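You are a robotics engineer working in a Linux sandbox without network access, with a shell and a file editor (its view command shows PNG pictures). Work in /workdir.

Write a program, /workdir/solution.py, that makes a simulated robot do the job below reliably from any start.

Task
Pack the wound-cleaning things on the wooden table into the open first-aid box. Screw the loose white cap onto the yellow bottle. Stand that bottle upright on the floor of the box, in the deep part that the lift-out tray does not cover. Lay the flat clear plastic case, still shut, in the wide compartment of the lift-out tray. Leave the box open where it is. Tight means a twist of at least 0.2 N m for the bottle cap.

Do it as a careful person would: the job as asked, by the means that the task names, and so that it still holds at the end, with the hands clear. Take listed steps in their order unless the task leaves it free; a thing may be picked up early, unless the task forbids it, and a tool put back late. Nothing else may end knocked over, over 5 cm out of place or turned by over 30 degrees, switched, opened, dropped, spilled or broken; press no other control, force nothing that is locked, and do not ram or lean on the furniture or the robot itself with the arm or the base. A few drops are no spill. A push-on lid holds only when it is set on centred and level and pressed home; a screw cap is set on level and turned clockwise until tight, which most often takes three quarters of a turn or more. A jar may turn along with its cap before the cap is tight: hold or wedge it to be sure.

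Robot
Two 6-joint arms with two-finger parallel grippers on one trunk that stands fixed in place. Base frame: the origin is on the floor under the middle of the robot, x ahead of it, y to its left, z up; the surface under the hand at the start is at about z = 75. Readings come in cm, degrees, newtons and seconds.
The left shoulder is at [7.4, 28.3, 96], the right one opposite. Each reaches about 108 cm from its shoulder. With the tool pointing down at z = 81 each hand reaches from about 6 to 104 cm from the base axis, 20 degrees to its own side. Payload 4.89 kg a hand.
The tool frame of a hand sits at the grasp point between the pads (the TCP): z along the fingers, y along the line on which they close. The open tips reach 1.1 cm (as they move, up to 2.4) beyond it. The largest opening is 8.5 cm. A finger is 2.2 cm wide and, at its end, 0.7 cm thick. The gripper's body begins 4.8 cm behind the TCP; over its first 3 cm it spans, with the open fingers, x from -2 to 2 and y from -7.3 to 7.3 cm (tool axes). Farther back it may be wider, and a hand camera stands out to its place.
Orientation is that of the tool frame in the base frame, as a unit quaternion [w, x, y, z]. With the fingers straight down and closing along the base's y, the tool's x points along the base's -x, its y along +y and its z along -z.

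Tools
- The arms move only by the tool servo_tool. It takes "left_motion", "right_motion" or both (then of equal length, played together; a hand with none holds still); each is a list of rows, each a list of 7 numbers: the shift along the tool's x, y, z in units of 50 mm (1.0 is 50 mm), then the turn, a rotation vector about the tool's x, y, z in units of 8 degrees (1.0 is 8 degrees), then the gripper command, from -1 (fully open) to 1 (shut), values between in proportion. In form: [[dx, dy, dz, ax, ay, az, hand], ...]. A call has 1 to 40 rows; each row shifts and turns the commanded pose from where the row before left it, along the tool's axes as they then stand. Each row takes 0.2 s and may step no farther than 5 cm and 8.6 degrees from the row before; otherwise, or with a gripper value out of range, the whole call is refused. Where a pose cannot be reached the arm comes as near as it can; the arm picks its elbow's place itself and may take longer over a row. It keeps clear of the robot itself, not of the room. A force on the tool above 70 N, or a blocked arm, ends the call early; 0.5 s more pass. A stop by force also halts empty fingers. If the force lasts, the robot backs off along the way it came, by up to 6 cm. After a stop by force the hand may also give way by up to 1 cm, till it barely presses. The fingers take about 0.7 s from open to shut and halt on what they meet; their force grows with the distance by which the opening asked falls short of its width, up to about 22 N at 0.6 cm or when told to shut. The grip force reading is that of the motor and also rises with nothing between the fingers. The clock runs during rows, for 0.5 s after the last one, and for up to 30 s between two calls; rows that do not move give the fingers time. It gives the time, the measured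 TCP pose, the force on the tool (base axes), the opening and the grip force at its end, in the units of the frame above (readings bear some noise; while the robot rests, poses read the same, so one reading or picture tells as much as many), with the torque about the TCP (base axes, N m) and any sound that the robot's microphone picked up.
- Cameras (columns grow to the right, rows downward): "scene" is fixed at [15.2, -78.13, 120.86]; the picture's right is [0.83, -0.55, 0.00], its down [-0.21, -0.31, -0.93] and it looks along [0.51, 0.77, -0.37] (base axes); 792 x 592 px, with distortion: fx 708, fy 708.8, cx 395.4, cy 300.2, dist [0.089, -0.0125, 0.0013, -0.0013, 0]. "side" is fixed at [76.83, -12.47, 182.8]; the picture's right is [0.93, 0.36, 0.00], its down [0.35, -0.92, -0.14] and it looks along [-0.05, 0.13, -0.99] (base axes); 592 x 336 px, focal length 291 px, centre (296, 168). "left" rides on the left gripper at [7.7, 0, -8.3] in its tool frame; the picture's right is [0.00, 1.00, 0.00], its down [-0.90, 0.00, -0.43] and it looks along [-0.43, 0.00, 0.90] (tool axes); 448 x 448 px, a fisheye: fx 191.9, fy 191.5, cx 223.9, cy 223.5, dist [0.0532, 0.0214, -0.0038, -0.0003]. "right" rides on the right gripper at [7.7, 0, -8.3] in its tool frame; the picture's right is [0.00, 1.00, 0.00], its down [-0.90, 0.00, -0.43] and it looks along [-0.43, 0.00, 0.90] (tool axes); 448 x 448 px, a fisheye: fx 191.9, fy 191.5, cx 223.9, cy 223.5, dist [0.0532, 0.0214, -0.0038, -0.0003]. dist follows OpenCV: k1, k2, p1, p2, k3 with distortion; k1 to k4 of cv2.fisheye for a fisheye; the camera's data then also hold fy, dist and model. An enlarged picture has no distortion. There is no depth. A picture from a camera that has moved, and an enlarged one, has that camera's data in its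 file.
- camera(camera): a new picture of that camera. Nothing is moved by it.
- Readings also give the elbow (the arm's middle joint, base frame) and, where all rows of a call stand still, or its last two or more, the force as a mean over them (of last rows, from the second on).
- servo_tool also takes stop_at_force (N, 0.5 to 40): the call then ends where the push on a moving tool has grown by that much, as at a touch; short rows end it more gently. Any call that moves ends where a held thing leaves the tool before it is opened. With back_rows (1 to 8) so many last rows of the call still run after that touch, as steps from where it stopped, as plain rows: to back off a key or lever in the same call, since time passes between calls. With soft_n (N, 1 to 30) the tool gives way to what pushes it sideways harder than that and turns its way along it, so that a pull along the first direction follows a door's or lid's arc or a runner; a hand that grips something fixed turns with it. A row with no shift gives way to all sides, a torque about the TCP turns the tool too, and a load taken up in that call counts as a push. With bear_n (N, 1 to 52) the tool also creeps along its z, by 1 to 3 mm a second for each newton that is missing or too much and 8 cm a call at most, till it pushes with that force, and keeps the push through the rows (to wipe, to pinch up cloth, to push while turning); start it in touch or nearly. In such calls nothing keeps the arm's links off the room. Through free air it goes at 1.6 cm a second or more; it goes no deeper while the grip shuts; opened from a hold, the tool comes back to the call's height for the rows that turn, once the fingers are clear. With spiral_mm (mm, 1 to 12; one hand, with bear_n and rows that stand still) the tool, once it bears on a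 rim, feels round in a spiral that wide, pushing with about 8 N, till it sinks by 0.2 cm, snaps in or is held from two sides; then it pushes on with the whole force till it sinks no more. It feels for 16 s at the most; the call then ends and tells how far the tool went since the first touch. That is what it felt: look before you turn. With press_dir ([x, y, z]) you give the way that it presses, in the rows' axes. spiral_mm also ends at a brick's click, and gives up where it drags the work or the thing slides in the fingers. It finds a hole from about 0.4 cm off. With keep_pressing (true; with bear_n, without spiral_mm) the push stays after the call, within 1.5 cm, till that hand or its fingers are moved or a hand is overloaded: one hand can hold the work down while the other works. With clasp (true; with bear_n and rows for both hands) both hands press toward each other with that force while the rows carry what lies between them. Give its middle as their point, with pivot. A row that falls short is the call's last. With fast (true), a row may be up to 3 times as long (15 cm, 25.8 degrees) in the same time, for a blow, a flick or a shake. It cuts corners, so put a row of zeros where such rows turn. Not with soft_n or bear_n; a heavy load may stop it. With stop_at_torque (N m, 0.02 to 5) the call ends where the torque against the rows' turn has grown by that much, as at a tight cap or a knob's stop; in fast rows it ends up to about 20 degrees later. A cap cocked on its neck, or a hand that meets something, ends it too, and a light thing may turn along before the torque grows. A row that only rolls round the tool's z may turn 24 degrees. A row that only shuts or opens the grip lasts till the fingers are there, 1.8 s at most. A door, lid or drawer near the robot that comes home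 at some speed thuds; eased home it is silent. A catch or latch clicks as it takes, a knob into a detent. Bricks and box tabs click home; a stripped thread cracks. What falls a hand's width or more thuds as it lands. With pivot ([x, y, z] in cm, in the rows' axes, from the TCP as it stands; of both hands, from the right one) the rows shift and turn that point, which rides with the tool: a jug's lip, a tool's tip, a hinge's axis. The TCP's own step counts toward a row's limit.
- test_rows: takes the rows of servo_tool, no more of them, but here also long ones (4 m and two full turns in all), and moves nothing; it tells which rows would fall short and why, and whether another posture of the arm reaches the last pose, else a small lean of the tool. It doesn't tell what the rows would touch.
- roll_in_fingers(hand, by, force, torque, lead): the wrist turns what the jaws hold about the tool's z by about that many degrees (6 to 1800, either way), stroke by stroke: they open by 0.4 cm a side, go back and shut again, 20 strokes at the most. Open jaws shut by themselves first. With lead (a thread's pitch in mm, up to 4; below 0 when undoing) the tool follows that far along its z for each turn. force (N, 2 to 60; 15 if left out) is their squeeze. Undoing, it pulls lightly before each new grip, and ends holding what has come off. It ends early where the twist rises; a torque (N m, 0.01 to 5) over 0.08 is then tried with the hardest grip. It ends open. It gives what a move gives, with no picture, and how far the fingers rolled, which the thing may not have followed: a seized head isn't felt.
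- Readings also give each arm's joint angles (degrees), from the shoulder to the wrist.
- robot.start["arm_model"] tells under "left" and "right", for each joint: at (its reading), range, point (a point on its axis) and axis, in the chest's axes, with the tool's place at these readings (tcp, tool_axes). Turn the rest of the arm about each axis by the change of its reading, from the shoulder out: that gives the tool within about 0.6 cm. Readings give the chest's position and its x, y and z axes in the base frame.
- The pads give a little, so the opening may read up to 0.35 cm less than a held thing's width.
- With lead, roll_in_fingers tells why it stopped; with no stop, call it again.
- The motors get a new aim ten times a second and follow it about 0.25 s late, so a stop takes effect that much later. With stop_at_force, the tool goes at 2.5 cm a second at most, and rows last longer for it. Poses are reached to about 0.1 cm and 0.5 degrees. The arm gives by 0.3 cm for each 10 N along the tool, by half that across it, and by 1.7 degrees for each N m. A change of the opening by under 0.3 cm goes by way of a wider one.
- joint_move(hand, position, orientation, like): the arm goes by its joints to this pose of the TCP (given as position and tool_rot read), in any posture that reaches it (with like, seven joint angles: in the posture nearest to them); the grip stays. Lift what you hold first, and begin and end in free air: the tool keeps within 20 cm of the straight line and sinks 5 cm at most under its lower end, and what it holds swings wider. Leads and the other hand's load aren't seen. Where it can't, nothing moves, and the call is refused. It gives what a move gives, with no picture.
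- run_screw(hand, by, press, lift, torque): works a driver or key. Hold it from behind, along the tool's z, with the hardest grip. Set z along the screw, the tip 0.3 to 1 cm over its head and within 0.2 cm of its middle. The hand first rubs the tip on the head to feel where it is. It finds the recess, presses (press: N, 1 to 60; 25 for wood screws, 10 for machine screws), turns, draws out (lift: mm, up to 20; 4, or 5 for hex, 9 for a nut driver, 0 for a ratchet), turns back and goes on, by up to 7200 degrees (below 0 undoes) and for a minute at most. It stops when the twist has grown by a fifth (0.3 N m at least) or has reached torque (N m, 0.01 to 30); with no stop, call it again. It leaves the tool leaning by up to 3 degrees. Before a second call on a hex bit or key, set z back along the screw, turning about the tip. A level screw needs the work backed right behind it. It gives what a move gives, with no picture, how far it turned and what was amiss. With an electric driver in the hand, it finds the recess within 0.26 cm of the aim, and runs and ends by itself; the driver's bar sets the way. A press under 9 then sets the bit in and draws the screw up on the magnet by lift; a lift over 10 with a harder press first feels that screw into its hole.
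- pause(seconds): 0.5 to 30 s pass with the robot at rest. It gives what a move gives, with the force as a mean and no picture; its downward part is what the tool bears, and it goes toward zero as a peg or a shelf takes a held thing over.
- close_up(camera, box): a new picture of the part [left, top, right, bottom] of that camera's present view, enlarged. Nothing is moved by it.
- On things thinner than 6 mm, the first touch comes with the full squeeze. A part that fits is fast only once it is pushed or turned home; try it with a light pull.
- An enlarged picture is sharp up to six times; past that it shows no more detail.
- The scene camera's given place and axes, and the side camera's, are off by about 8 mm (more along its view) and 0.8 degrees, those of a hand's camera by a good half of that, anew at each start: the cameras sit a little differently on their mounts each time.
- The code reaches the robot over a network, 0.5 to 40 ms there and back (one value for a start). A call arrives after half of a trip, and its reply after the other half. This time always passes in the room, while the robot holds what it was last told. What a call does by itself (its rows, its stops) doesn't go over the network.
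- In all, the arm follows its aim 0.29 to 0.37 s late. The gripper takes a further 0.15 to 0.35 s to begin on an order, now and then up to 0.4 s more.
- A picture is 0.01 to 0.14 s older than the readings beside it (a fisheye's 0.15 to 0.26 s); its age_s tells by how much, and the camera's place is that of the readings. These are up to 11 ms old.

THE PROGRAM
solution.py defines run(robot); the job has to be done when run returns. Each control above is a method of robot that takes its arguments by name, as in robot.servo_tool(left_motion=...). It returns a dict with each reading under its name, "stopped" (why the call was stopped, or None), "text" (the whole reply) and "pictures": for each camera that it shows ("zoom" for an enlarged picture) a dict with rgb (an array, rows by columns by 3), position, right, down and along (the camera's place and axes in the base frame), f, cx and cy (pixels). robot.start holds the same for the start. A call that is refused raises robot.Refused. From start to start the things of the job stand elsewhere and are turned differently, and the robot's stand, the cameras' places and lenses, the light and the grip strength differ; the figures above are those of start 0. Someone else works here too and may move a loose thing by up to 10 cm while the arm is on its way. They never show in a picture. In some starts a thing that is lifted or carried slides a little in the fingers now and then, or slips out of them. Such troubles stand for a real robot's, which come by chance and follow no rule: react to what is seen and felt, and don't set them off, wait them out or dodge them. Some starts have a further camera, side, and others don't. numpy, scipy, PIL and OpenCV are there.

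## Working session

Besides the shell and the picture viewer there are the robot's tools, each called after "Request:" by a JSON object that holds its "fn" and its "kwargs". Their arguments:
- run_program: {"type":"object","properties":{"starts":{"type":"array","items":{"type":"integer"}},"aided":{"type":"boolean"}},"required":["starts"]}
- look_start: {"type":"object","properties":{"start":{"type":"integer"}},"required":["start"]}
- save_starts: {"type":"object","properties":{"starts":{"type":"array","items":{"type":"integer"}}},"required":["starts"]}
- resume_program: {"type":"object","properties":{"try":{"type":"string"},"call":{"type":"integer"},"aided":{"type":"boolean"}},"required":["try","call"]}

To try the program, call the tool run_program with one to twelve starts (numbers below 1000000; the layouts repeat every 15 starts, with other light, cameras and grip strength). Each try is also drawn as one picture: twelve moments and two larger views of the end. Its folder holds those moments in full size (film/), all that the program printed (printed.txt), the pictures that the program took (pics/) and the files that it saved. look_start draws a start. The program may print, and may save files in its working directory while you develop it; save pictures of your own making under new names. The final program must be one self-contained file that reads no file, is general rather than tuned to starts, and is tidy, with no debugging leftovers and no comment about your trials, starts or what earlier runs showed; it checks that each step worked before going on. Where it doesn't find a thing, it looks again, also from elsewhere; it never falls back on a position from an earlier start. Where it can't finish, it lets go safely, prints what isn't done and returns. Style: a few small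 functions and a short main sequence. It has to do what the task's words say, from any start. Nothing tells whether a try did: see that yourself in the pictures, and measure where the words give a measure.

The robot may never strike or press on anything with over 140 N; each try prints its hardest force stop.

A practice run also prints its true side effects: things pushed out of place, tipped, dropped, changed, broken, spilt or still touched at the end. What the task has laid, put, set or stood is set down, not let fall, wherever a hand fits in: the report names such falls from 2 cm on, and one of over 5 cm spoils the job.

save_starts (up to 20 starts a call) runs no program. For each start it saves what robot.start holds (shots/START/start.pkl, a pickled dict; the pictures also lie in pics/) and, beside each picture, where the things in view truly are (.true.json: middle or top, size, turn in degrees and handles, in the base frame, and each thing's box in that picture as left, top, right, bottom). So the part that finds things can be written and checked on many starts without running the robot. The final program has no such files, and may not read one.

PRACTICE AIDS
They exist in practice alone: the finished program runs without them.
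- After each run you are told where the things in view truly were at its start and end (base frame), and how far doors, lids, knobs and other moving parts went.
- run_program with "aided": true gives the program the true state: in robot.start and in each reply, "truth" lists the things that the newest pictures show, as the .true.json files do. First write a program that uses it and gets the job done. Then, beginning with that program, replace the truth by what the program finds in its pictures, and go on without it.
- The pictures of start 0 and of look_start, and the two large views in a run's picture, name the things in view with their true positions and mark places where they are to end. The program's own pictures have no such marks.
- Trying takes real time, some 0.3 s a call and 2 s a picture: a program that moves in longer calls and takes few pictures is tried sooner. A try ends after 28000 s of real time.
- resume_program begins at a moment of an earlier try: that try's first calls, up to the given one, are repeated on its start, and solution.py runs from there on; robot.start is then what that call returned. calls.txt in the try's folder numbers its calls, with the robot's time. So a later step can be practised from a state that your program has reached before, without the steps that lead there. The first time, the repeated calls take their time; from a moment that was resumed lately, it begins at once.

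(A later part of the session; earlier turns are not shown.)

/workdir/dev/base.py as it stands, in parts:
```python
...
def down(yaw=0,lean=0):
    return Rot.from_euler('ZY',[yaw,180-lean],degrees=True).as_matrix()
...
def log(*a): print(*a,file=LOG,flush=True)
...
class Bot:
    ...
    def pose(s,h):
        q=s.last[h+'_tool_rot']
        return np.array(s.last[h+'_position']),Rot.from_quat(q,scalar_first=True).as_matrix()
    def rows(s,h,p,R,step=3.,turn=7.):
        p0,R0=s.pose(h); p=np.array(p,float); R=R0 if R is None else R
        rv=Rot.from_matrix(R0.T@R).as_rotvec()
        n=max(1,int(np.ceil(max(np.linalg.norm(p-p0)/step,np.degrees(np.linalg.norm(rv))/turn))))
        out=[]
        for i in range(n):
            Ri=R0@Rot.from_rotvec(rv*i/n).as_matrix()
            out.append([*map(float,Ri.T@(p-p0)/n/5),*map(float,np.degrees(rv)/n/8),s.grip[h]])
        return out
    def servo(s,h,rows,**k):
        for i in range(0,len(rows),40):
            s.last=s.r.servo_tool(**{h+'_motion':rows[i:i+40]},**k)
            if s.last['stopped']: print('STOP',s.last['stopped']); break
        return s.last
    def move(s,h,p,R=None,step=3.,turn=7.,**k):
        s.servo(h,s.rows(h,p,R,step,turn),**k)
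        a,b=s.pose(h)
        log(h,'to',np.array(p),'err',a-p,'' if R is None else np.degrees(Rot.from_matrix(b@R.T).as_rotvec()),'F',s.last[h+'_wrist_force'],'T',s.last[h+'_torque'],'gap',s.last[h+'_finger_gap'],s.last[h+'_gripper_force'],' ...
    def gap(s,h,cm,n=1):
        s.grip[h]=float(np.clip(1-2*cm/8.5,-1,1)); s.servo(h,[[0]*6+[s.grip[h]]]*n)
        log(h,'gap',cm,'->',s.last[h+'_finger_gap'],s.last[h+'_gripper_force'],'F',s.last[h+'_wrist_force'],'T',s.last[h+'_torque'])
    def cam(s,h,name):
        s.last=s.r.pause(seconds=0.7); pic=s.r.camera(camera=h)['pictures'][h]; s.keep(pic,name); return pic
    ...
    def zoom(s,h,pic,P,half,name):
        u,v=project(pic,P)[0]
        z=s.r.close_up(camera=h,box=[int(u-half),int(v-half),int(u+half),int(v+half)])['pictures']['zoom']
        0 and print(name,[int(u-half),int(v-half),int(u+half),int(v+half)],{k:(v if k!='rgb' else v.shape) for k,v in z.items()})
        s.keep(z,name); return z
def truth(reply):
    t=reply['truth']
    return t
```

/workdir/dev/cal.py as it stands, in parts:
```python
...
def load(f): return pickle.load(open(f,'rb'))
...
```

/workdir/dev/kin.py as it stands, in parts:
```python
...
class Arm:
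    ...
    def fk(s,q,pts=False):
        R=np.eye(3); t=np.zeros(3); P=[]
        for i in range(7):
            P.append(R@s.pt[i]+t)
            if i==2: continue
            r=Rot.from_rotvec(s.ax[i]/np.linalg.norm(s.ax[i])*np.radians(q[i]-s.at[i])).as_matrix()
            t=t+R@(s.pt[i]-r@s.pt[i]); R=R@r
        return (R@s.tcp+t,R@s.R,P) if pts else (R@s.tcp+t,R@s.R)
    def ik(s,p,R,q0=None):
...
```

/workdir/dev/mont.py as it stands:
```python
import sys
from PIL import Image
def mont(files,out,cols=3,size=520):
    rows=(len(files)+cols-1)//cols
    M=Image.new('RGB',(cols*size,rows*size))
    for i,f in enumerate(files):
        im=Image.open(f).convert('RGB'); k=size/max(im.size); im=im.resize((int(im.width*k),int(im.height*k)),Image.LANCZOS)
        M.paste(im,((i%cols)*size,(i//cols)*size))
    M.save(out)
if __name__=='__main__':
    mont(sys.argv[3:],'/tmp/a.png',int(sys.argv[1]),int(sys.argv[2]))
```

View /tmp/a.png

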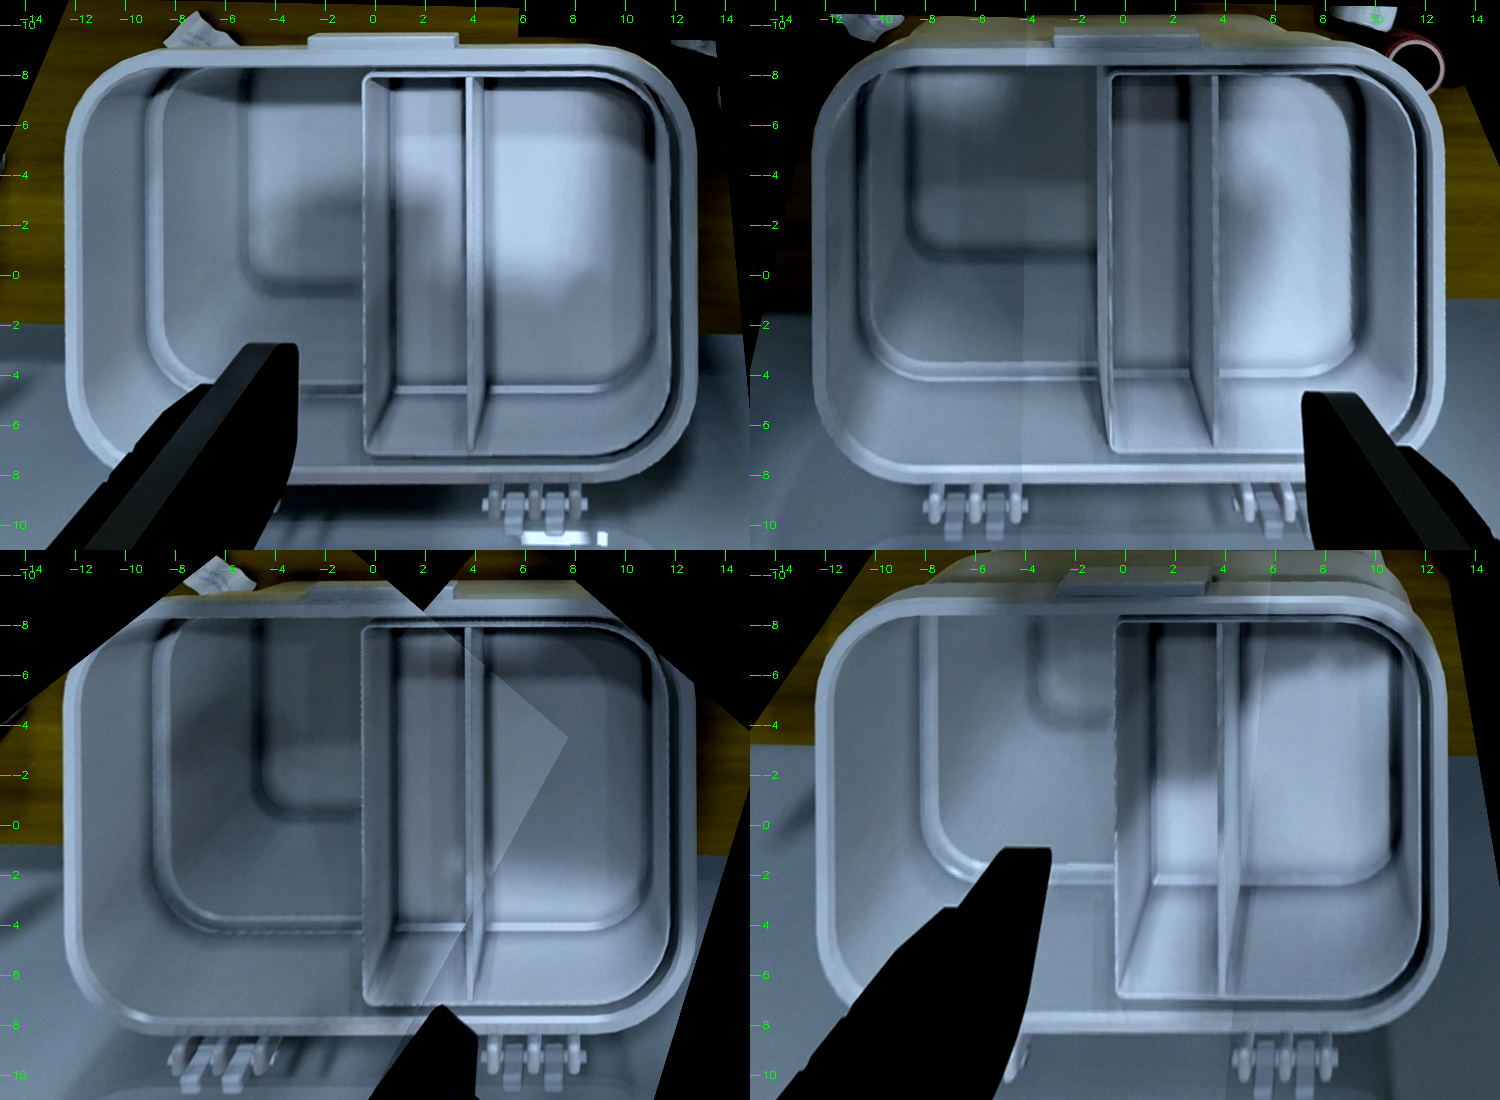

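```bash
cd /workdir; python3 - <<'EOF'
s=open('dev/base.py').read()
s=s.replace("""        for i in range(n):
            Ri=R0@Rot.from_rotvec(rv*i/n).as_matrix()
            out.append([*map(float,Ri.T@(p-p0)/n/5),*map(float,np.degrees(rv)/n/8),s.grip[h]])
        return out""","""        for i in range(n):
            Ri=R0@Rot.from_rotvec(rv*i/n).as_matrix()
            out.append([*map(float,Ri.T@(p-p0)/n/5),*map(float,np.degrees(rv)/n/8),s.grip[h]])
        return out+[[0]*6+[s.grip[h]]]*2""")
s=s.replace("def truth(reply):\n    t=reply['truth']\n    return t\n","""def tr(b,*names):
    for t in b.last.get('truth',[]):
        if t['name'] in names and not (t['name']=='bottle cap' and t['centre'][1]<-5 and t['centre'][0]>80): log('      truth',t['name'],t.get('centre'),t.get('yaw'),t.get('tilt'),t.get('foot_top_z'),{k:v for k,v in t.items() if k not in ('name','centre','yaw','tilt','foot_top_z','box','size')})
def state(b,h,tag=''):
    p,R=b.pose(h); L=b.last
    log(tag,h,p,'yaw %.1f'%np.degrees(np.arctan2(-R[0,1],R[1,1])),'j6',L[h+'_joint angles'][6],'F',L[h+'_wrist_force'],'T',L[h+'_torque'],'gap',L[h+'_finger_gap'],L[h+'_gripper_force'],'t',L['time'],L['stopped'] or '',[l for l in L['text'].split('\\n') if not l.startswith(('left','right','chest','time'))])
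""")
s=s.replace("print('STOP'","log('STOP'")
open('dev/base.py','w').write(s)
EOF
cat > /tmp/e3.py <<'EOF'
def run(robot):
    b=Bot(robot); h='left'; N=('bottle cap','antiseptic bottle')
    T={t['name']:t for t in robot.start['truth']}
    c=np.array(T['bottle cap']['centre']); B=np.array(T['antiseptic bottle']['centre'])
    b.move('right',(55,-38,108),down(0,0),4)
    b.gap(h,5.5)
    b.move(h,(*c[:2],88),down(-33,0)); b.move(h,(*c[:2],77.9),down(-33,0)); b.gap(h,0); tr(b,*N); b.gap(h,5.5)
    b.move(h,(*c[:2],77.9),down(57,0)); b.gap(h,0); p=b.cam(h,'held'); b.zoom(h,p,c,60,'held_z'); tr(b,*N)
    b.move(h,(*c[:2],92),down(57,0)); tr(b,*N)
    b.move(h,(*B[:2],90),down(140,0)); b.move(h,(*B[:2],89),down(140,0));  p=b.cam(h,'over'); b.zoom(h,p,B+(0,0,5),70,'over_z'); tr(b,*N)
    b.move(h,(*B[:2],85),down(140,0),0.2,stop_at_force=3); state(b,h); tr(b,*N)
    p=b.cam(h,'on'); b.zoom(h,p,B+(0,0,5),70,'on_z'); tr(b,*N)
    for i in range(12):
        b.servo(h,[[0,0,0,0,0,1,1]]*3+[[0,0,0,0,0,0,1]]*2,bear_n=5); state(b,h); tr(b,*N)
    p=b.cam(h,'end'); b.zoom(h,p,B+(0,0,5),70,'end_z'); tr(b,*N)
    r=robot.test_rows(left_motion=[[-20,0,0,0,0,0,1]]); log(r.keys(), r['text'])
    r=robot.test_rows(left_motion=[[0,0,-1,0,0,0,1]]); log(r.keys(), r['text'])
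EOF
cat dev/base.py /tmp/e3.py > solution.py
```

```text
(no output)
```

Request:
{"fn": "run_program", "kwargs": {"starts": [0], "aided": true}}

```text
start 0: the program ran to its end; ended at 50 s after 38 calls; force stops 0; side effects: antiseptic bottle/cap is still touched; picture: runs/006_start0/film.png
truly, at the start (base frame, cm): antiseptic bottle middle [54.8, 4.3, 79.7], turned -70.0 degrees; first-aid box well top [90.6, 8.3, 75.3], turned -89.0 degrees; clear plastic case middle [64.7, -42.4, 76.1], turned -71.0 degrees; wide tray well top [90.3, 21.4, 81.8], turned -89.0 degrees; bottle cap middle [62.0, 22.9, 75.9], turned -90.0 degrees; long wrapped bandage middle [61.6, -1.6, 76.2]; paper scrap middle [67.8, -13.3, 75.4]; iodine swab sachet middle [67.0, -23.1, 75.8]; long gauze roll middle [76.9, 34.0, 76.3]; alcohol swab sachet middle [67.5, -22.5, 75.2]; alcohol swab sachet middle [64.6, -27.3, 75.2]; torn foil wrapper middle [71.2, -6.9, 75.3]; short gauze roll middle [80.2, 29.2, 76.4]; short wrapped bandage middle [77.1, -15.5, 76.3]; torn paper sleeve middle [74.1, -3.6, 75.4]; plaster tape roll middle [84.7, 35.0, 76.2], turned 132.0 degrees
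truly, at the end (base frame, cm): antiseptic bottle middle [54.6, 5.2, 79.7], turned -104.0 degrees; first-aid box well top [90.6, 8.3, 75.3], turned -89.0 degrees; clear plastic case middle [64.7, -42.4, 76.1], turned -71.0 degrees; wide tray well top [90.3, 21.4, 81.8], turned -89.0 degrees; bottle cap middle [54.6, 4.1, 85.4], turned 66.0 degrees; long wrapped bandage middle [61.6, -1.6, 76.2]; torn foil wrapper middle [71.2, -6.9, 75.3]; torn paper sleeve middle [74.1, -3.6, 75.4]; paper scrap middle [67.8, -13.3, 75.4]; paper scrap middle [83.7, 0.4, 75.3]; short wrapped bandage middle [77.1, -15.5, 76.3]; alcohol swab sachet middle [67.5, -22.5, 75.2]; iodine swab sachet middle [67.0, -23.1, 75.8]; clear case lid middle [64.7, -42.4, 77.8], turned to -0.0 degrees (shut 0.0, open 95.0); alcohol swab sachet middle [64.6, -27.3, 75.2]; short gauze roll middle [80.2, 29.2, 76.4]
truly, parts that move: clear case lid turns from 0 (shut) to 95 (open) degrees: -0 at the start, -0 to -0 on the way, -0 at the end
```

```bash
cd /workdir/runs/006_start0; cut -c1-330 log.txt;  python3 ../../dev/mont.py 4 400 held_z.png over_z.png on_z.png end_z.png
```

```text
right to [ 55 -38 108] err [-0.13 -0.04  0.03] [0. 0. 0.] F [0.0, 0.3, -0.4] T [0.01, -0.02, 0.02] gap 8.49 0.0 t 2.3
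left gap 5.5 -> 5.52 0.0 F [-0.7, -1.2, 0.0] T [-0.01, 0.01, 0.03]
left to [62.  22.9 88. ] err [-0.05 -0.06  0.07] [-0.25 -0.04  0.01] F [0.4, -0.9, 0.0] T [0.0, -0.02, -0.02] gap 5.52 0.1 t 6.5
left to [62.  22.9 77.9] err [0.04 0.1  0.01] [0.36 0.01 0.01] F [0.3, 0.1, 0.4] T [-0.02, -0.04, 0.01] gap 5.52 0.0 t 8.3
left gap 0 -> 3.12 21.6 F [0.6, 0.5, 0.6] T [-0.03, -0.03, -0.01]
      truth antiseptic bottle [54.8, 4.3, 79.7] -70.0 0 [75.0, 84.5] {}
      truth bottle cap [62.1, 23.1, 75.9] -89.0 0 [75.0, 76.8] {}
left gap 5.5 -> 5.51 0.1 F [-0.2, -0.6, 0.0] T [-0.01, 0.0, -0.01]
left to [62.  22.9 77.9] err [-0.05 -0.04  0.01] [ 0.1   0.05 -0.18] F [-1.0, 0.7, -0.2] T [0.01, 0.02, 0.02] gap 5.49 0.1 t 14.6
left gap 0 -> 2.76 21.6 F [-0.1, 0.9, 0.0] T [-0.01, -0.01, 0.02]
      truth antiseptic bottle [54.8, 4.3, 79.7] -70.0 0 [75.0, 84.5] {}
      truth bottle cap [62.1, 23.1, 75.9] -89.0 0 [75.0, 76.8] {}
left to [62.  22.9 92. ] err [0.03 0.11 0.05] [ 0.1   0.05 -0.18] F [-0.2, -0.9, 0.8] T [0.02, 0.03, 0.01] gap 2.76 21.7 t 19.4
      truth antiseptic bottle [54.8, 4.3, 79.7] -70.0 0 [75.0, 84.5] {}
      truth bottle cap [62.2, 23.2, 90.1] -89.0 0 [89.2, 91.0] {}
left to [54.8  4.3 90. ] err [0.02 0.   0.04] [-0.5   0.3   0.27] F [0.4, -0.1, -0.1] T [-0.03, 0.0, -0.02] gap 2.76 22.0 t 22.8
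left to [54.8  4.3 89. ] err [ 0.02 -0.01 -0.03] [ 0.28 -0.23  0.23] F [1.4, 0.5, -0.7] T [0.0, 0.03, 0.0] gap 2.76 21.9 t 24.0
      truth antiseptic bottle [54.8, 4.3, 79.7] -70.0 0 [75.0, 84.5] {}
      truth bottle cap [54.6, 4.5, 87.0] -6.0 0 [86.1, 87.9] {}
STOP stopped in row 10 (left hand): the force on the tool changed by as much as was asked; the commanded pose now lies on the row's line, as far along as the tool got
left to [54.8  4.3 85. ] err [ 0.11 -0.08  2.39] [ 0.28 -0.23  0.23] F [-0.5, -0.1, 0.7] T [-0.01, 0.03, -0.02] gap 2.76 21.7 t 27.9
 left [54.91  4.22 87.39] yaw 140.2 j6 165.5 F [-0.5, -0.1, 0.7] T [-0.01, 0.03, -0.02] gap 2.76 21.7 t 27.9 stopped in row 10 (left hand): the force on the tool changed by as much as was asked; the commanded pose now lies on the row's line, as far along as the tool got ["stopped in row 10 (left hand): the force on the tool chan
      truth antiseptic bottle [54.8, 4.3, 79.7] -70.0 0 [75.0, 84.5] {}
      truth bottle cap [54.7, 4.4, 85.4] -6.0 0 [84.5, 86.3] {}
      truth antiseptic bottle [54.8, 4.3, 79.7] -70.0 0 [75.0, 84.5] {}
      truth bottle cap [54.7, 4.4, 85.4] -6.0 0 [84.5, 86.3] {}
 left [54.92  4.24 87.38] yaw 115.8 j6 141.0 F [1.1, -0.9, 4.1] T [-0.09, -0.04, 0.03] gap 2.76 21.2 t 30.8  []
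      truth antiseptic bottle [54.8, 4.3, 79.8] -70.0 0 [75.0, 84.5] {}
      truth bottle cap [54.9, 4.5, 85.4] -30.0 0 [84.5, 86.3] {}
 left [54.91  4.25 87.38] yaw 91.9 j6 117.0 F [0.6, -0.2, 6.1] T [-0.05, -0.03, 0.02] gap 2.76 21.5 t 32.4  []
      truth antiseptic bottle [54.7, 4.3, 79.7] -72.0 0 [75.0, 84.5] {}
      truth bottle cap [54.9, 4.5, 85.4] -54.0 0 [84.5, 86.3] {}
 left [54.88  4.22 87.38] yaw 67.8 j6 93.0 F [1.3, -0.2, 5.6] T [-0.05, 0.0, -0.04] gap 2.76 21.9 t 34.0  []
      truth antiseptic bottle [54.7, 4.3, 79.8] -72.0 0 [75.0, 84.5] {}
      truth bottle cap [55.0, 4.4, 85.4] -78.0 0 [84.5, 86.3] {}
 left [54.86  4.18 87.38] yaw 44.0 j6 69.3 F [-1.5, -0.2, 5.2] T [-0.05, 0.05, 0.01] gap 2.76 21.6 t 35.6  []
      truth antiseptic bottle [54.7, 4.3, 79.7] -75.0 0 [75.0, 84.5] {}
      truth bottle cap [55.1, 4.3, 85.4] -102.0 0 [84.5, 86.3] {}
 left [54.88  4.22 87.39] yaw 19.8 j6 44.8 F [-0.7, -1.1, 5.1] T [-0.03, 0.07, 0.03] gap 2.76 21.7 t 37.3  []
      truth antiseptic bottle [54.6, 4.4, 79.8] -79.0 0 [75.0, 84.5] {}
      truth bottle cap [55.1, 4.2, 85.4] -126.0 0 [84.5, 86.3] {}
 left [54.83  4.24 87.37] yaw -4.1 j6 21.0 F [-0.2, -1.5, 5.3] T [0.01, 0.02, 0.01] gap 2.76 22.2 t 38.9  []
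      truth antiseptic bottle [54.5, 4.5, 79.7] -84.0 0 [75.0, 84.5] {}
      truth bottle cap [55.1, 4.2, 85.4] -150.0 0 [84.5, 86.3] {}
 left [54.85  4.19 87.38] yaw -27.9 j6 -2.8 F [0.9, -1.1, 5.8] T [0.01, 0.0, 0.0] gap 2.76 22.1 t 40.5  []
      truth antiseptic bottle [54.5, 4.5, 79.8] -84.0 0 [75.0, 84.5] {}
      truth bottle cap [55.1, 4.0, 85.4] -174.0 0 [84.5, 86.3] {}
 left [54.87  4.21 87.37] yaw -52.1 j6 -27.0 F [-1.1, -0.5, 5.5] T [-0.02, 0.07, 0.01] gap 2.76 21.8 t 42.1  []
      truth antiseptic bottle [54.4, 4.6, 79.8] -88.0 0 [75.0, 84.5] {}
      truth bottle cap [55.0, 4.0, 85.4] 162.0 0 [84.5, 86.3] {}
 left [54.88  4.18 87.37] yaw -76.2 j6 -50.9 F [-1.7, 0.7, 6.4] T [0.05, 0.07, -0.03] gap 2.76 21.3 t 43.8  []
      truth antiseptic bottle [54.4, 4.7, 79.7] -90.0 0 [75.0, 84.5] {}
      truth bottle cap [54.9, 3.9, 85.4] 138.0 0 [84.5, 86.3] {}
 left [54.88  4.21 87.37] yaw -100.1 j6 -75.0 F [-0.7, -1.1, 3.8] T [0.01, 0.03, -0.03] gap 2.76 22.2 t 45.4  []
      truth antiseptic bottle [54.4, 4.8, 79.7] -95.0 0 [75.0, 84.5] {}
      truth bottle cap [54.8, 4.0, 85.4] 114.0 0 [84.5, 86.3] {}
 left [54.85  4.19 87.38] yaw -124.3 j6 -99.1 F [-0.4, 0.0, 6.1] T [0.0, 0.07, 0.02] gap 2.76 22.1 t 47.0  []
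      truth antiseptic bottle [54.5, 5.0, 79.7] -99.0 0 [75.0, 84.5] {}
      truth bottle cap [54.7, 4.0, 85.4] 90.0 0 [84.5, 86.3] {}
 left [54.85  4.22 87.37] yaw -148.2 j6 -122.9 F [-1.0, -0.3, 5.2] T [0.01, 0.1, 0.0] gap 2.76 21.8 t 48.7  []
      truth antiseptic bottle [54.6, 5.2, 79.7] -104.0 0 [75.0, 84.5] {}
      truth bottle cap [54.6, 4.1, 85.4] 66.0 0 [84.5, 86.3] {}
      truth antiseptic bottle [54.6, 5.2, 79.7] -104.0 0 [75.0, 84.5] {}
      truth bottle cap [54.6, 4.1, 85.4] 66.0 1 [84.5, 86.3] {}
dict_keys(['stopped', 'text', 'left hand would fall short', 'truth', 'pictures']) left hand would fall short: row 1 (row 1: the arm would meet the other arm; short by 57.0 cm and 0.0 degrees; no clear posture reaches the last pose from here)
dict_keys(['stopped', 'text', 'every row is in reach', 'truth', 'pictures']) every row is in reach
```

View /tmp/a.png

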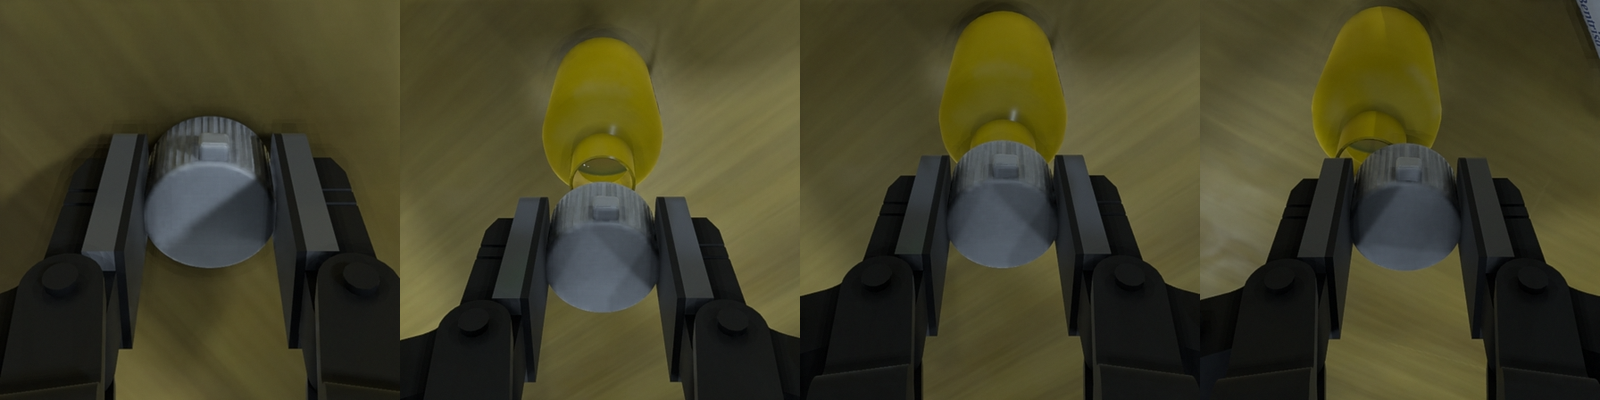

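```bash
cd /workdir; cat > /tmp/k.py <<'EOF'
import sys; sys.path.insert(0,'/workdir/dev')
from kin import *
np.set_printoptions(precision=1,suppress=True,linewidth=170)
st=pickle.load(open('/workdir/shots/0/start.pkl','rb')); Rr=Arm(st,'right')
for W in ((46,10),(46,16),(44,4)):
  for yaw in (110,120,130):
    q=None
    for lean in (0,20,40,60,70,77):
        q,e=Rr.ik(np.array([*W,79]),down(yaw,lean),q)
    print(W,yaw,q,round(e,2),np.array(Rr.fk(q,True)[2])[3:6].round(0).tolist())
EOF
python3 /tmp/k.py
sed -i "s/L\['stopped'\] or '',\[l for l in/[l[:230] for l in/" dev/base.py
cat > /tmp/e3.py <<'EOF'
def run(robot):
    b=Bot(robot); h='left'; N=('bottle cap','antiseptic bottle')
    T={t['name']:t for t in robot.start['truth']}
    c=np.array(T['bottle cap']['centre']); B=np.array(T['antiseptic bottle']['centre']); W=np.array([46,12.,0])
    b.move('right',(50,-20,100),down(120,0),4)
    b.move(h,(*B[:2],92),down(0,0)); b.move(h,(*B[:2],81.8),down(0,0)); b.gap(h,0); b.move(h,(*B[:2],82.2),down(0,0))
    b.move(h,W+(0,0,82.2),down(0,0),1.5); tr(b,*N); b.move(h,W+(0,0,81),down(0,0),0.2,stop_at_force=3); b.gap(h,8.5); b.move(h,W+(0,0,95),down(0,0)); tr(b,*N)
    b.gap(h,5.5); b.move(h,(*c[:2],88),down(57,0))
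    R=down(120,77); d=np.array([*R[:2,2],0]); d/=np.linalg.norm(d)
    b.move('right',W-9*d+(0,0,92),R); state(b,'right'); b.move('right',W-9*d+(0,0,79),R);  b.move('right',W-0.8*d+(0,0,79),R); b.gap('right',0); tr(b,*N); log(b.last['right_joint angles'])
    b.move(h,(*c[:2],77.9),down(57,0)); b.gap(h,0); b.move(h,(*c[:2],92),down(57,0)); tr(b,*N)
    R=down(120,0)
    b.move(h,W+(0,0,92),R); b.move(h,W+(0,0,88.3),R); tr(b,*N)
    p=b.cam(h,'over'); b.zoom(h,p,W+(0,0,84.5),60,'over_z'); p=b.cam('right','rover'); b.zoom('right',p,W+(0,0,84.5),60,'rover_z')
    for d in [(0.05,0,0)]*3+[(0,0.05,0)]*2+[(-0.05,0,0)]*3+[(0,-0.05,0)]*2+[(0,0,0)]*2+[(0,0,0.2),(0,0,-0.2)]*2:
        b.servo(h,[[*(R.T@d/5),0,0,0,1]]+[[0,0,0,0,0,0,1]]*2); log(d,b.pose(h)[0])
    b.move(h,W+(0,0,85),R,0.2,stop_at_force=3); state(b,h); tr(b,*N)
    b.servo(h,[[0,0,0,0,0,0,1]]*2,bear_n=8,spiral_mm=4); state(b,h); tr(b,*N)
    p=b.cam('right','ron'); b.zoom('right',p,W+(0,0,84.5),60,'ron_z')
    for i in range(11):
        b.servo(h,[[0,0,0,0,0,1,1]]*3+[[0,0,0,0,0,0,1]]*2,bear_n=5,stop_at_torque=0.25); state(b,h); tr(b,*N)
        if b.last['stopped']: break
    p=b.cam('right','rend'); b.zoom('right',p,W+(0,0,84.5),60,'rend_z'); b.cam('scene','scene')
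EOF
cat dev/base.py /tmp/e3.py > solution.py
```

```text
(46, 10) 110 [ 18.1  50.5   0.  111.3 153.8  13.1 -98.2] 0.0 [[37.0, -31.0, 123.0], [49.0, -27.0, 86.0], [45.0, -15.0, 86.0]]
(46, 10) 120 [  18.6   47.7    0.   101.4  108.6   17.2 -131.8] 0.0 [[36.0, -31.0, 125.0], [55.0, -25.0, 91.0], [51.0, -13.0, 91.0]]
(46, 10) 130 [  19.7   50.6    0.    89.8   84.    24.  -148.7] 0.0 [[37.0, -30.0, 123.0], [60.0, -22.0, 93.0], [56.0, -10.0, 93.0]]
(46, 16) 110 [ 23.8  57.7   0.  103.1 176.9  13.5 -73.5] 0.0 [[39.0, -27.0, 119.0], [50.0, -22.0, 82.0], [45.0, -10.0, 82.0]]
(46, 16) 120 [  23.9   51.8    0.    97.4  124.4   14.3 -115.4] 0.0 [[36.0, -28.0, 122.0], [55.0, -20.0, 89.0], [49.0, -8.0, 89.0]]
(46, 16) 130 [  24.6   53.5    0.    84.9   89.3   20.1 -140.8] 0.0 [[37.0, -27.0, 121.0], [60.0, -16.0, 92.0], [55.0, -5.0, 92.0]]
(44, 4) 110 [  12.4   43.7    0.   118.4  132.3   15.  -120.6] 0.0 [[35.0, -35.0, 127.0], [46.0, -32.0, 89.0], [44.0, -20.0, 89.0]]
(44, 4) 120 [  13.4   43.8    0.   107.8  100.4   21.  -143. ] 0.0 [[34.0, -35.0, 127.0], [53.0, -30.0, 92.0], [50.0, -18.0, 92.0]]
(44, 4) 130 [  14.8   46.8    0.    97.7   82.9   28.1 -154.4] 0.0 [[36.0, -33.0, 125.0], [58.0, -28.0, 93.0], [55.0, -15.0, 93.0]]
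```

Request:
{"fn": "run_program", "kwargs": {"starts": [0], "aided": true}}

```text
start 0: the program ran to its end; ended at 107 s after 63 calls; force stops 2, the hardest at 70 N; side effects: antiseptic bottle/cap is still touched; picture: runs/007_start0/film.png
truly, at the start (base frame, cm): antiseptic bottle middle [54.8, 4.3, 79.7], turned -70.0 degrees; first-aid box well top [90.6, 8.3, 75.3], turned -89.0 degrees; clear plastic case middle [64.7, -42.4, 76.1], turned -71.0 degrees; wide tray well top [90.3, 21.4, 81.8], turned -89.0 degrees; bottle cap middle [62.0, 22.9, 75.9], turned -90.0 degrees; long wrapped bandage middle [61.6, -1.6, 76.2]; paper scrap middle [67.8, -13.3, 75.4]; iodine swab sachet middle [67.0, -23.1, 75.8]; long gauze roll middle [76.9, 34.0, 76.3]; alcohol swab sachet middle [67.5, -22.5, 75.2]; alcohol swab sachet middle [64.6, -27.3, 75.2]; torn foil wrapper middle [71.2, -6.9, 75.3]; short gauze roll middle [80.2, 29.2, 76.4]; short wrapped bandage middle [77.1, -15.5, 76.3]; torn paper sleeve middle [74.1, -3.6, 75.4]; plaster tape roll middle [84.7, 35.0, 76.2], turned 132.0 degrees
truly, at the end (base frame, cm): antiseptic bottle middle [45.9, 11.8, 79.7], turned -161.0 degrees; first-aid box well top [90.6, 8.3, 75.3], turned -89.0 degrees; clear plastic case middle [64.7, -42.4, 76.1], turned -71.0 degrees; wide tray well top [90.3, 21.4, 81.8], turned -89.0 degrees; bottle cap middle [45.9, 11.9, 84.1], turned 69.0 degrees; long wrapped bandage middle [61.7, -1.6, 76.2]; torn foil wrapper middle [71.2, -6.9, 75.3]; torn paper sleeve middle [74.1, -3.6, 75.4]; paper scrap middle [67.8, -13.3, 75.4]; alcohol swab sachet middle [67.5, -22.5, 75.2]; iodine swab sachet middle [67.0, -23.1, 75.8]; paper scrap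 middle [83.7, 0.4, 75.3]; short wrapped bandage middle [77.1, -15.5, 76.3]; alcohol swab sachet middle [64.6, -27.3, 75.2]; short gauze roll middle [80.2, 29.2, 76.4]; long gauze roll middle [76.9, 34.0, 76.3]
truly, parts that move: clear case lid turns from 0 (shut) to 95 (open) degrees: -0 at the start, -0 to -0 on the way, -0 at the end
```

```bash
cd /workdir/runs/007_start0; sed 's/ {}//; s/truth antiseptic//; s/truth bottle//' log.txt | cut -c1-330 ;  python3 ../../dev/mont.py 3 500 over_z.png rover.png rover_z.png ron_z.png rend_z.png scene.png
```

```text
right to [ 50 -20 100] err [-0.01  0.07 -0.12] [-0.08  0.31 -0.  ] F [0.0, 0.3, -0.6] T [0.0, 0.01, 0.0] gap 8.49 0.1 t 4.7
left to [54.8  4.3 92. ] err [-0.09  0.03 -0.01] [0. 0. 0.] F [-0.2, 0.2, 0.7] T [-0.01, 0.0, -0.03] gap 8.54 0.0 t 8.1
left to [54.8  4.3 81.8] err [-0.01  0.01 -0.01] [0. 0. 0.] F [1.1, 0.0, -0.5] T [0.01, 0.01, -0.03] gap 8.54 0.2 t 9.9
left gap 0 -> 4.25 21.6 F [0.3, 0.4, 0.1] T [0.0, -0.02, -0.04]
left to [54.8  4.3 82.2] err [-0.01  0.01 -0.01] [0. 0. 0.] F [0.4, -0.7, -1.2] T [0.0, -0.01, -0.03] gap 4.25 22.3 t 13.4
left to [46.  12.  82.2] err [ 0.   -0.08 -0.1 ] [0. 0. 0.] F [0.1, -0.3, -0.8] T [-0.03, 0.03, 0.0] gap 4.25 22.2 t 16.0
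       bottle [46.0, 11.9, 80.1] -70.0 0 [75.3, 84.8]
       cap [62.0, 22.9, 75.9] -90.0 0 [75.0, 76.8]
STOP stopped in row 4 (left hand): the force on the tool changed by as much as was asked; the commanded pose now lies on the row's line, as far along as the tool got
left to [46. 12. 81.] err [ 0.05 -0.06  0.79] [0. 0. 0.] F [0.8, 1.0, 0.5] T [0.01, 0.0, 0.01] gap 4.25 22.1 t 17.4
left gap 8.5 -> 8.52 0.1 F [-0.1, 0.9, 0.0] T [-0.01, -0.01, 0.02]
left to [46. 12. 95.] err [0.02 0.09 0.03] [0. 0. 0.] F [0.2, 0.0, 0.2] T [-0.01, -0.02, 0.02] gap 8.52 0.0 t 20.8
       bottle [46.1, 12.0, 79.7] -70.0 0 [75.0, 84.5]
       cap [62.0, 22.9, 75.9] -90.0 0 [75.0, 76.8]
left gap 5.5 -> 5.54 0.1 F [-0.2, -0.1, -0.5] T [0.0, 0.0, -0.03]
left to [62.  22.9 88. ] err [-0.06 -0.15 -0.1 ] [-0.01  0.26 -0.03] F [0.1, 1.0, 0.2] T [0.0, 0.0, 0.0] gap 5.54 0.1 t 24.9
right to [50.5   4.21 92.  ] err [-0.01  0.09 -0.03] [-0.09 -0.25  0.32] F [-0.5, 0.0, 0.7] T [0.01, 0.0, 0.0] gap 8.49 0.0 t 28.1
 right [50.49  4.3  91.97] yaw 120.3 j6 -145.2 F [-0.5, 0.0, 0.7] T [0.01, 0.0, 0.0] gap 8.49 0.0 t 28.1 []
STOP stopped in row 6 (right hand): the force on the tool passed its limit at 70 N (the readings are from after the stop); the commanded pose is now the measured one
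right to [50.5   4.21 79.  ] err [-0.06  0.    3.07] [-0.03  0.07 -0.22] F [-3.2, -0.5, 5.8] T [-0.6, -0.24, -0.28] gap 8.49 0.0 t 29.7
STOP stopped in row 3 (right hand): the force on the tool passed its limit at 70 N (the readings are from after the stop); the commanded pose is now the measured one
right to [46.4  11.31 79.  ] err [ 3.44 -5.62  2.71] [-1.66 -0.79 -0.21] F [-0.6, -0.2, -0.5] T [-0.02, -0.04, -0.03] gap 8.49 0.1 t 30.7
right gap 0 -> 0.04 17.6 F [0.0, -0.3, 0.0] T [0.0, 0.02, 0.0]
       bottle [46.1, 12.0, 79.7] -70.0 0 [75.0, 84.5]
       cap [62.0, 22.9, 75.9] -90.0 0 [75.0, 76.8]
[13.8, 44.6, 0.0, 98.2, 95.9, 21.5, -138.8]
left to [62.  22.9 77.9] err [-0.07  0.04  0.05] [-0.05  0.1  -0.03] F [-0.4, 0.2, -0.3] T [0.03, -0.04, -0.01] gap 5.54 0.1 t 34.4
left gap 0 -> 2.73 21.5 F [-0.7, -0.2, 0.5] T [-0.01, 0.0, -0.02]
left to [62.  22.9 92. ] err [ 0.09 -0.1  -0.04] [-0.05  0.1  -0.03] F [0.2, 1.0, 0.4] T [0.01, 0.02, 0.0] gap 2.73 21.8 t 38.5
       bottle [46.1, 12.0, 79.7] -70.0 0 [75.0, 84.5]
       cap [62.1, 22.8, 90.0] -90.0 0 [89.1, 90.9]
left to [46. 12. 92.] err [-0.07  0.16 -0.14] [-0.06 -0.1  -0.16] F [-0.4, 0.1, -0.4] T [-0.03, 0.0, 0.0] gap 2.73 21.7 t 41.5
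left to [46.  12.  88.3] err [0.02 0.   0.09] [ 0.45 -0.13  0.25] F [0.5, -0.3, 1.3] T [-0.01, 0.03, -0.04] gap 2.73 21.5 t 42.9
       bottle [46.1, 12.0, 79.7] -70.0 0 [75.0, 84.5]
       cap [46.1, 12.0, 86.4] -27.0 1 [85.5, 87.3]
(0.05, 0, 0) [46.11 11.93 88.37]
(0.05, 0, 0) [46.11 11.93 88.37]
(0.05, 0, 0) [46.25 11.94 88.36]
(0, 0.05, 0) [46.16 12.03 88.41]
(0, 0.05, 0) [46.16 12.02 88.41]
(-0.05, 0, 0) [46.16 12.02 88.41]
(-0.05, 0, 0) [46.16 12.02 88.41]
(-0.05, 0, 0) [46.09 12.07 88.38]
(0, -0.05, 0) [46.03 12.   88.35]
(0, -0.05, 0) [46.1  11.94 88.37]
(0, 0, 0) [46.1  11.94 88.37]
(0, 0, 0) [46.1  11.94 88.37]
(0, 0, 0.2) [46.11 11.93 88.58]
(0, 0, -0.2) [46.08 11.93 88.39]
(0, 0, 0.2) [46.04 11.86 88.59]
(0, 0, -0.2) [46.04 11.87 88.36]
STOP stopped in row 7 (left hand): the force on the tool changed by as much as was asked; the commanded pose now lies on the row's line, as far along as the tool got
left to [46. 12. 85.] err [ 0.05 -0.06  2.37] [0.06 0.1  0.25] F [-0.7, 0.5, 1.2] T [-0.02, 0.02, 0.02] gap 2.73 22.3 t 67.1
 left [46.05 11.94 87.37] yaw 120.3 j6 141.6 F [-0.7, 0.5, 1.2] T [-0.02, 0.02, 0.02] gap 2.73 22.3 t 67.1 ['stops so far: 2, the hardest at 70 N', "stopped in row 7 (left hand): the force on the tool changed by as much as was asked; the commanded pose now lies on the row's line, as far along as the tool got"]
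       bottle [46.1, 11.9, 79.8] -70.0 0 [75.0, 84.5]
       cap [46.1, 12.0, 85.4] -27.0 0 [84.5, 86.3]
 left [45.99 11.9  86.19] yaw 120.3 j6 141.9 F [1.5, 1.2, 7.6] T [0.02, -0.02, -0.02] gap 2.73 21.8 t 85.5 ['the left tool went since the first touch: [-0.01, -0.09, 0.01]', 'stops so far: 2, the hardest at 70 N']
       bottle [46.0, 12.0, 79.8] -70.0 1 [75.0, 84.5]
       cap [46.0, 11.9, 84.2] -27.0 1 [83.3, 85.1]
 left [45.9  11.83 86.16] yaw 96.3 j6 117.7 F [0.2, 0.6, 3.3] T [0.0, 0.09, -0.01] gap 2.73 21.5 t 88.4 ['stops so far: 2, the hardest at 70 N']
       bottle [45.9, 11.9, 79.8] -77.0 0 [75.0, 84.5]
       cap [46.0, 11.8, 84.2] -51.0 0 [83.3, 85.1]
 left [45.9  11.85 86.14] yaw 72.0 j6 93.7 F [0.4, -1.1, 6.1] T [0.0, 0.09, -0.01] gap 2.73 21.3 t 90.1 ['stops so far: 2, the hardest at 70 N']
       bottle [46.0, 11.9, 79.7] -86.0 0 [75.0, 84.5]
       cap [46.0, 11.8, 84.2] -75.0 0 [83.3, 85.1]
 left [45.9  11.88 86.14] yaw 48.2 j6 69.6 F [-1.9, -0.6, 6.0] T [-0.04, 0.09, 0.0] gap 2.73 22.1 t 91.7 ['stops so far: 2, the hardest at 70 N']
       bottle [46.0, 11.9, 79.8] -95.0 0 [75.0, 84.5]
       cap [46.0, 11.8, 84.2] -99.0 0 [83.3, 85.1]
 left [45.94 11.86 86.1 ] yaw 24.4 j6 46.0 F [-0.6, 0.0, 5.9] T [0.03, 0.02, 0.05] gap 2.73 21.2 t 93.3 ['stops so far: 2, the hardest at 70 N']
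       bottle [46.0, 11.9, 79.7] -104.0 0 [75.0, 84.5]
       cap [46.0, 11.8, 84.1] -123.0 0 [83.2, 85.0]
 left [45.96 11.86 86.08] yaw 0.1 j6 21.7 F [-1.0, -0.8, 3.5] T [0.01, 0.02, 0.02] gap 2.73 21.5 t 94.9 ['stops so far: 2, the hardest at 70 N']
       bottle [46.1, 11.9, 79.7] -111.0 0 [75.0, 84.5]
       cap [46.0, 11.8, 84.1] -147.0 0 [83.2, 85.0]
 left [45.91 11.85 86.08] yaw -23.9 j6 -2.3 F [0.9, 1.2, 3.9] T [0.06, -0.05, 0.02] gap 2.73 21.8 t 96.6 ['stops so far: 2, the hardest at 70 N']
       bottle [46.0, 11.8, 79.8] -121.0 0 [75.0, 84.5]
       cap [45.9, 11.8, 84.1] -171.0 0 [83.2, 85.0]
 left [45.96 11.88 86.06] yaw -47.6 j6 -26.2 F [-0.9, -0.4, 3.5] T [0.04, 0.02, 0.01] gap 2.73 21.7 t 98.2 ['stops so far: 2, the hardest at 70 N']
       bottle [46.0, 11.8, 79.7] -128.0 0 [75.0, 84.5]
       cap [45.9, 11.9, 84.1] 165.0 0 [83.2, 85.0]
 left [45.9  11.84 86.05] yaw -72.0 j6 -50.4 F [-1.2, 1.0, 5.4] T [0.01, -0.01, 0.02] gap 2.73 21.5 t 99.8 ['stops so far: 2, the hardest at 70 N']
       bottle [45.9, 11.8, 79.7] -139.0 0 [75.0, 84.5]
       cap [45.9, 11.8, 84.1] 141.0 0 [83.2, 85.0]
 left [45.99 11.83 86.04] yaw -96.0 j6 -74.4 F [0.5, -0.7, 5.0] T [-0.07, -0.02, 0.01] gap 2.73 22.0 t 101.4 ['stops so far: 2, the hardest at 70 N']
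       bottle [46.0, 11.8, 79.7] -149.0 0 [75.0, 84.5]
       cap [45.9, 11.8, 84.1] 117.0 0 [83.2, 85.0]
 left [45.95 11.86 86.02] yaw -119.9 j6 -98.4 F [0.7, -0.8, 4.7] T [-0.13, -0.07, 0.05] gap 2.73 22.0 t 103.1 ['stops so far: 2, the hardest at 70 N']
       bottle [45.9, 11.8, 79.7] -154.0 0 [75.0, 84.5]
       cap [45.9, 11.9, 84.1] 93.0 0 [83.2, 85.0]
 left [45.94 11.89 86.02] yaw -143.8 j6 -122.3 F [-1.3, 0.9, 7.1] T [-0.02, -0.03, 0.01] gap 2.73 21.7 t 104.7 ['stops so far: 2, the hardest at 70 N']
       bottle [45.9, 11.8, 79.7] -161.0 0 [75.0, 84.5]
       cap [45.9, 11.9, 84.1] 69.0 0 [83.1, 85.0]
```

View /tmp/a.png

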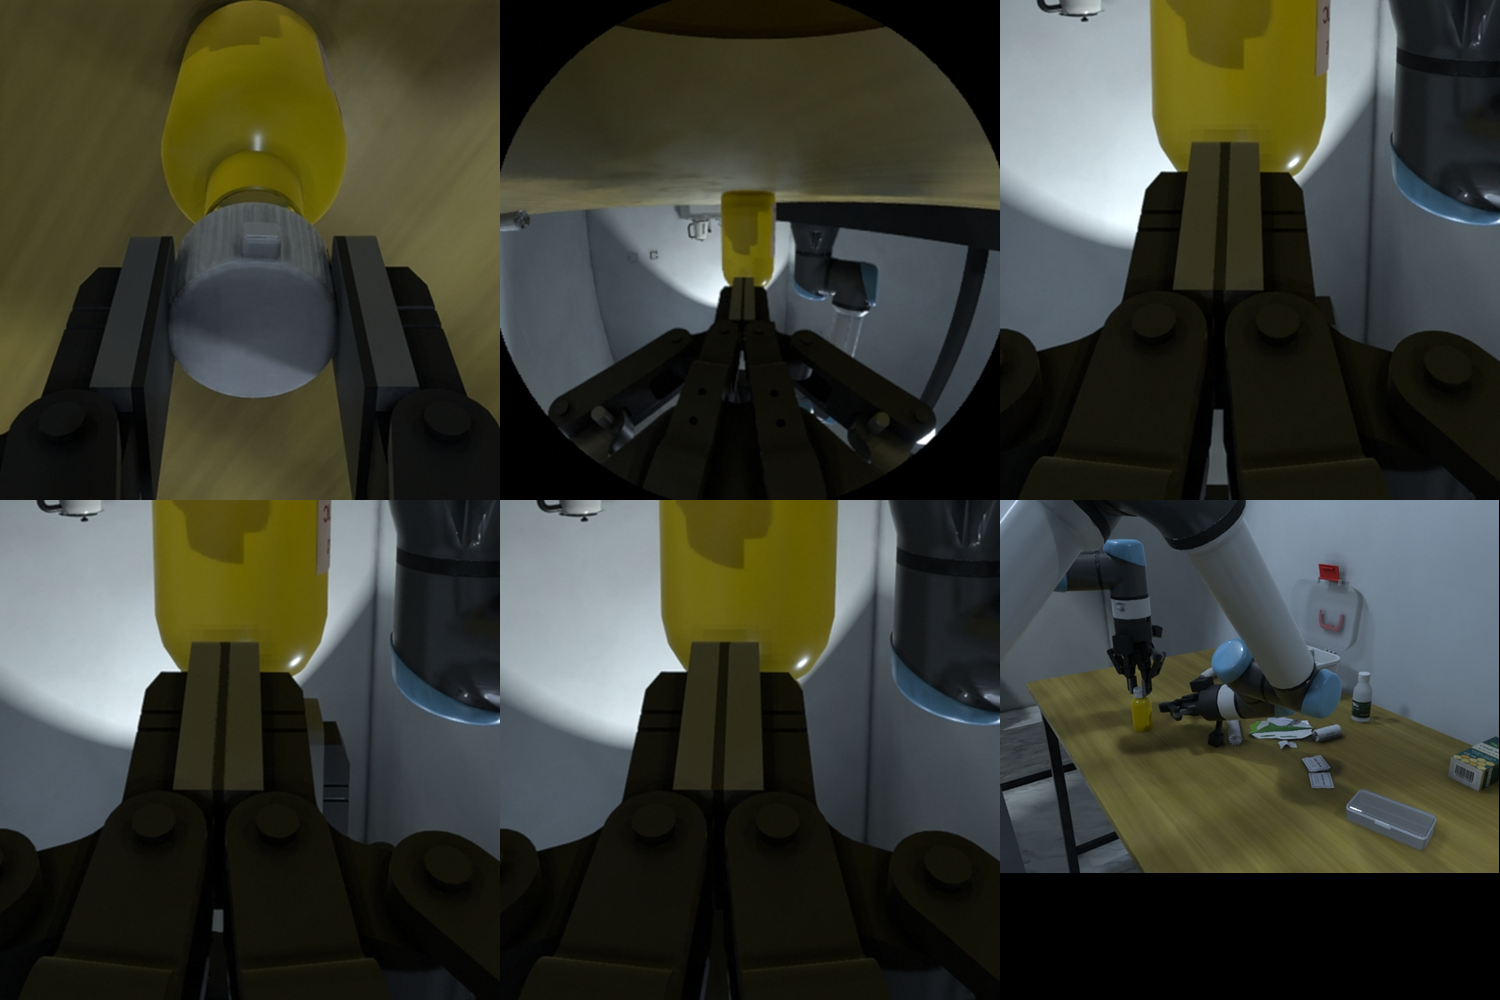

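```bash
cd /workdir; cat > /tmp/e3.py <<'EOF'
def run(robot):
    b=Bot(robot); h='left'; N=('bottle cap','antiseptic bottle')
    T={t['name']:t for t in robot.start['truth']}
    c=np.array(T['bottle cap']['centre']); B=np.array(T['antiseptic bottle']['centre']); W=np.array([45,12.,0])
    b.move('right',(50,-20,100),down(-60,0),4)
    b.move(h,(*B[:2],92),down(0,0)); b.move(h,(*B[:2],81.8),down(0,0)); b.gap(h,0); b.move(h,(*B[:2],82.2),down(0,0))
    b.move(h,W+(0,0,82.2),down(0,0),1.5); b.move(h,W+(0,0,81),down(0,0),0.2,stop_at_force=3); b.gap(h,8.5); b.move(h,W+(0,0,95),down(0,0))
    b.gap(h,5.5); b.move(h,(*c[:2],88),down(57,0))
    R=down(-60,-77); d=np.array([*R[:2,2],0]); d/=np.linalg.norm(d)
    b.move('right',W-9*d+(0,0,92),R); b.move('right',W-9*d+(0,0,79),R);  b.move('right',W-0.8*d+(0,0,79),R); b.gap('right',0); tr(b,*N); log(b.last['right_joint angles'])
    b.move(h,(*c[:2],77.9),down(57,0)); b.gap(h,0); b.move(h,(*c[:2],92),down(57,0))
    R=down(120,0)
    b.move(h,W+(0,0,92),R); b.move(h,W+(0,0,88.3),R); tr(b,*N)
    p=b.cam(h,'over'); b.zoom(h,p,W+(0,0,84.5),60,'over_z'); p=b.cam('right','rover'); b.zoom('right',p,W+(0,0,84.5),60,'rover_z')
    b.move(h,W+(0,0,85),R,0.2,stop_at_force=3); state(b,h); tr(b,*N)
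    b.servo(h,[[0,0,0,0,0,0,1]]*8,bear_n=8); state(b,h); tr(b,*N)
    if b.pose(h)[0][2]>86.6:
        b.servo(h,[[0,0,0,0,0,0,1]]*2,bear_n=8,spiral_mm=4); state(b,h); tr(b,*N)
    p=b.cam('right','ron'); b.zoom('right',p,W+(0,0,84.5),60,'ron_z')
    for i in range(6):
        b.servo(h,[[0,0,0,0,0,1,1]]*6+[[0,0,0,0,0,0,1]]*2,bear_n=5,stop_at_torque=0.25); state(b,h); tr(b,*N)
        if b.last['stopped']: break
    else:
        b.gap(h,4.5); b.servo(h,[[0,0,0,0,0,-2.25,b.grip[h]]]*10); b.gap(h,0); state(b,h); tr(b,*N)
        for i in range(7):
            b.servo(h,[[0,0,0,0,0,.5,1]]*6+[[0,0,0,0,0,0,1]]*2,bear_n=5,stop_at_torque=0.25); state(b,h); tr(b,*N)
            if b.last['stopped']: break
    for i in range(6):
        b.servo(h,[[0,0,0,0,0,.25,1]]*2+[[0,0,0,0,0,0,1]]*4); state(b,h); tr(b,*N); log('   right T',b.last['right_torque'])
    p=b.cam('right','rend'); b.zoom('right',p,W+(0,0,84.5),60,'rend_z'); b.cam('scene','scene')
EOF
cat dev/base.py /tmp/e3.py > solution.py
```

```text
(no output)
```

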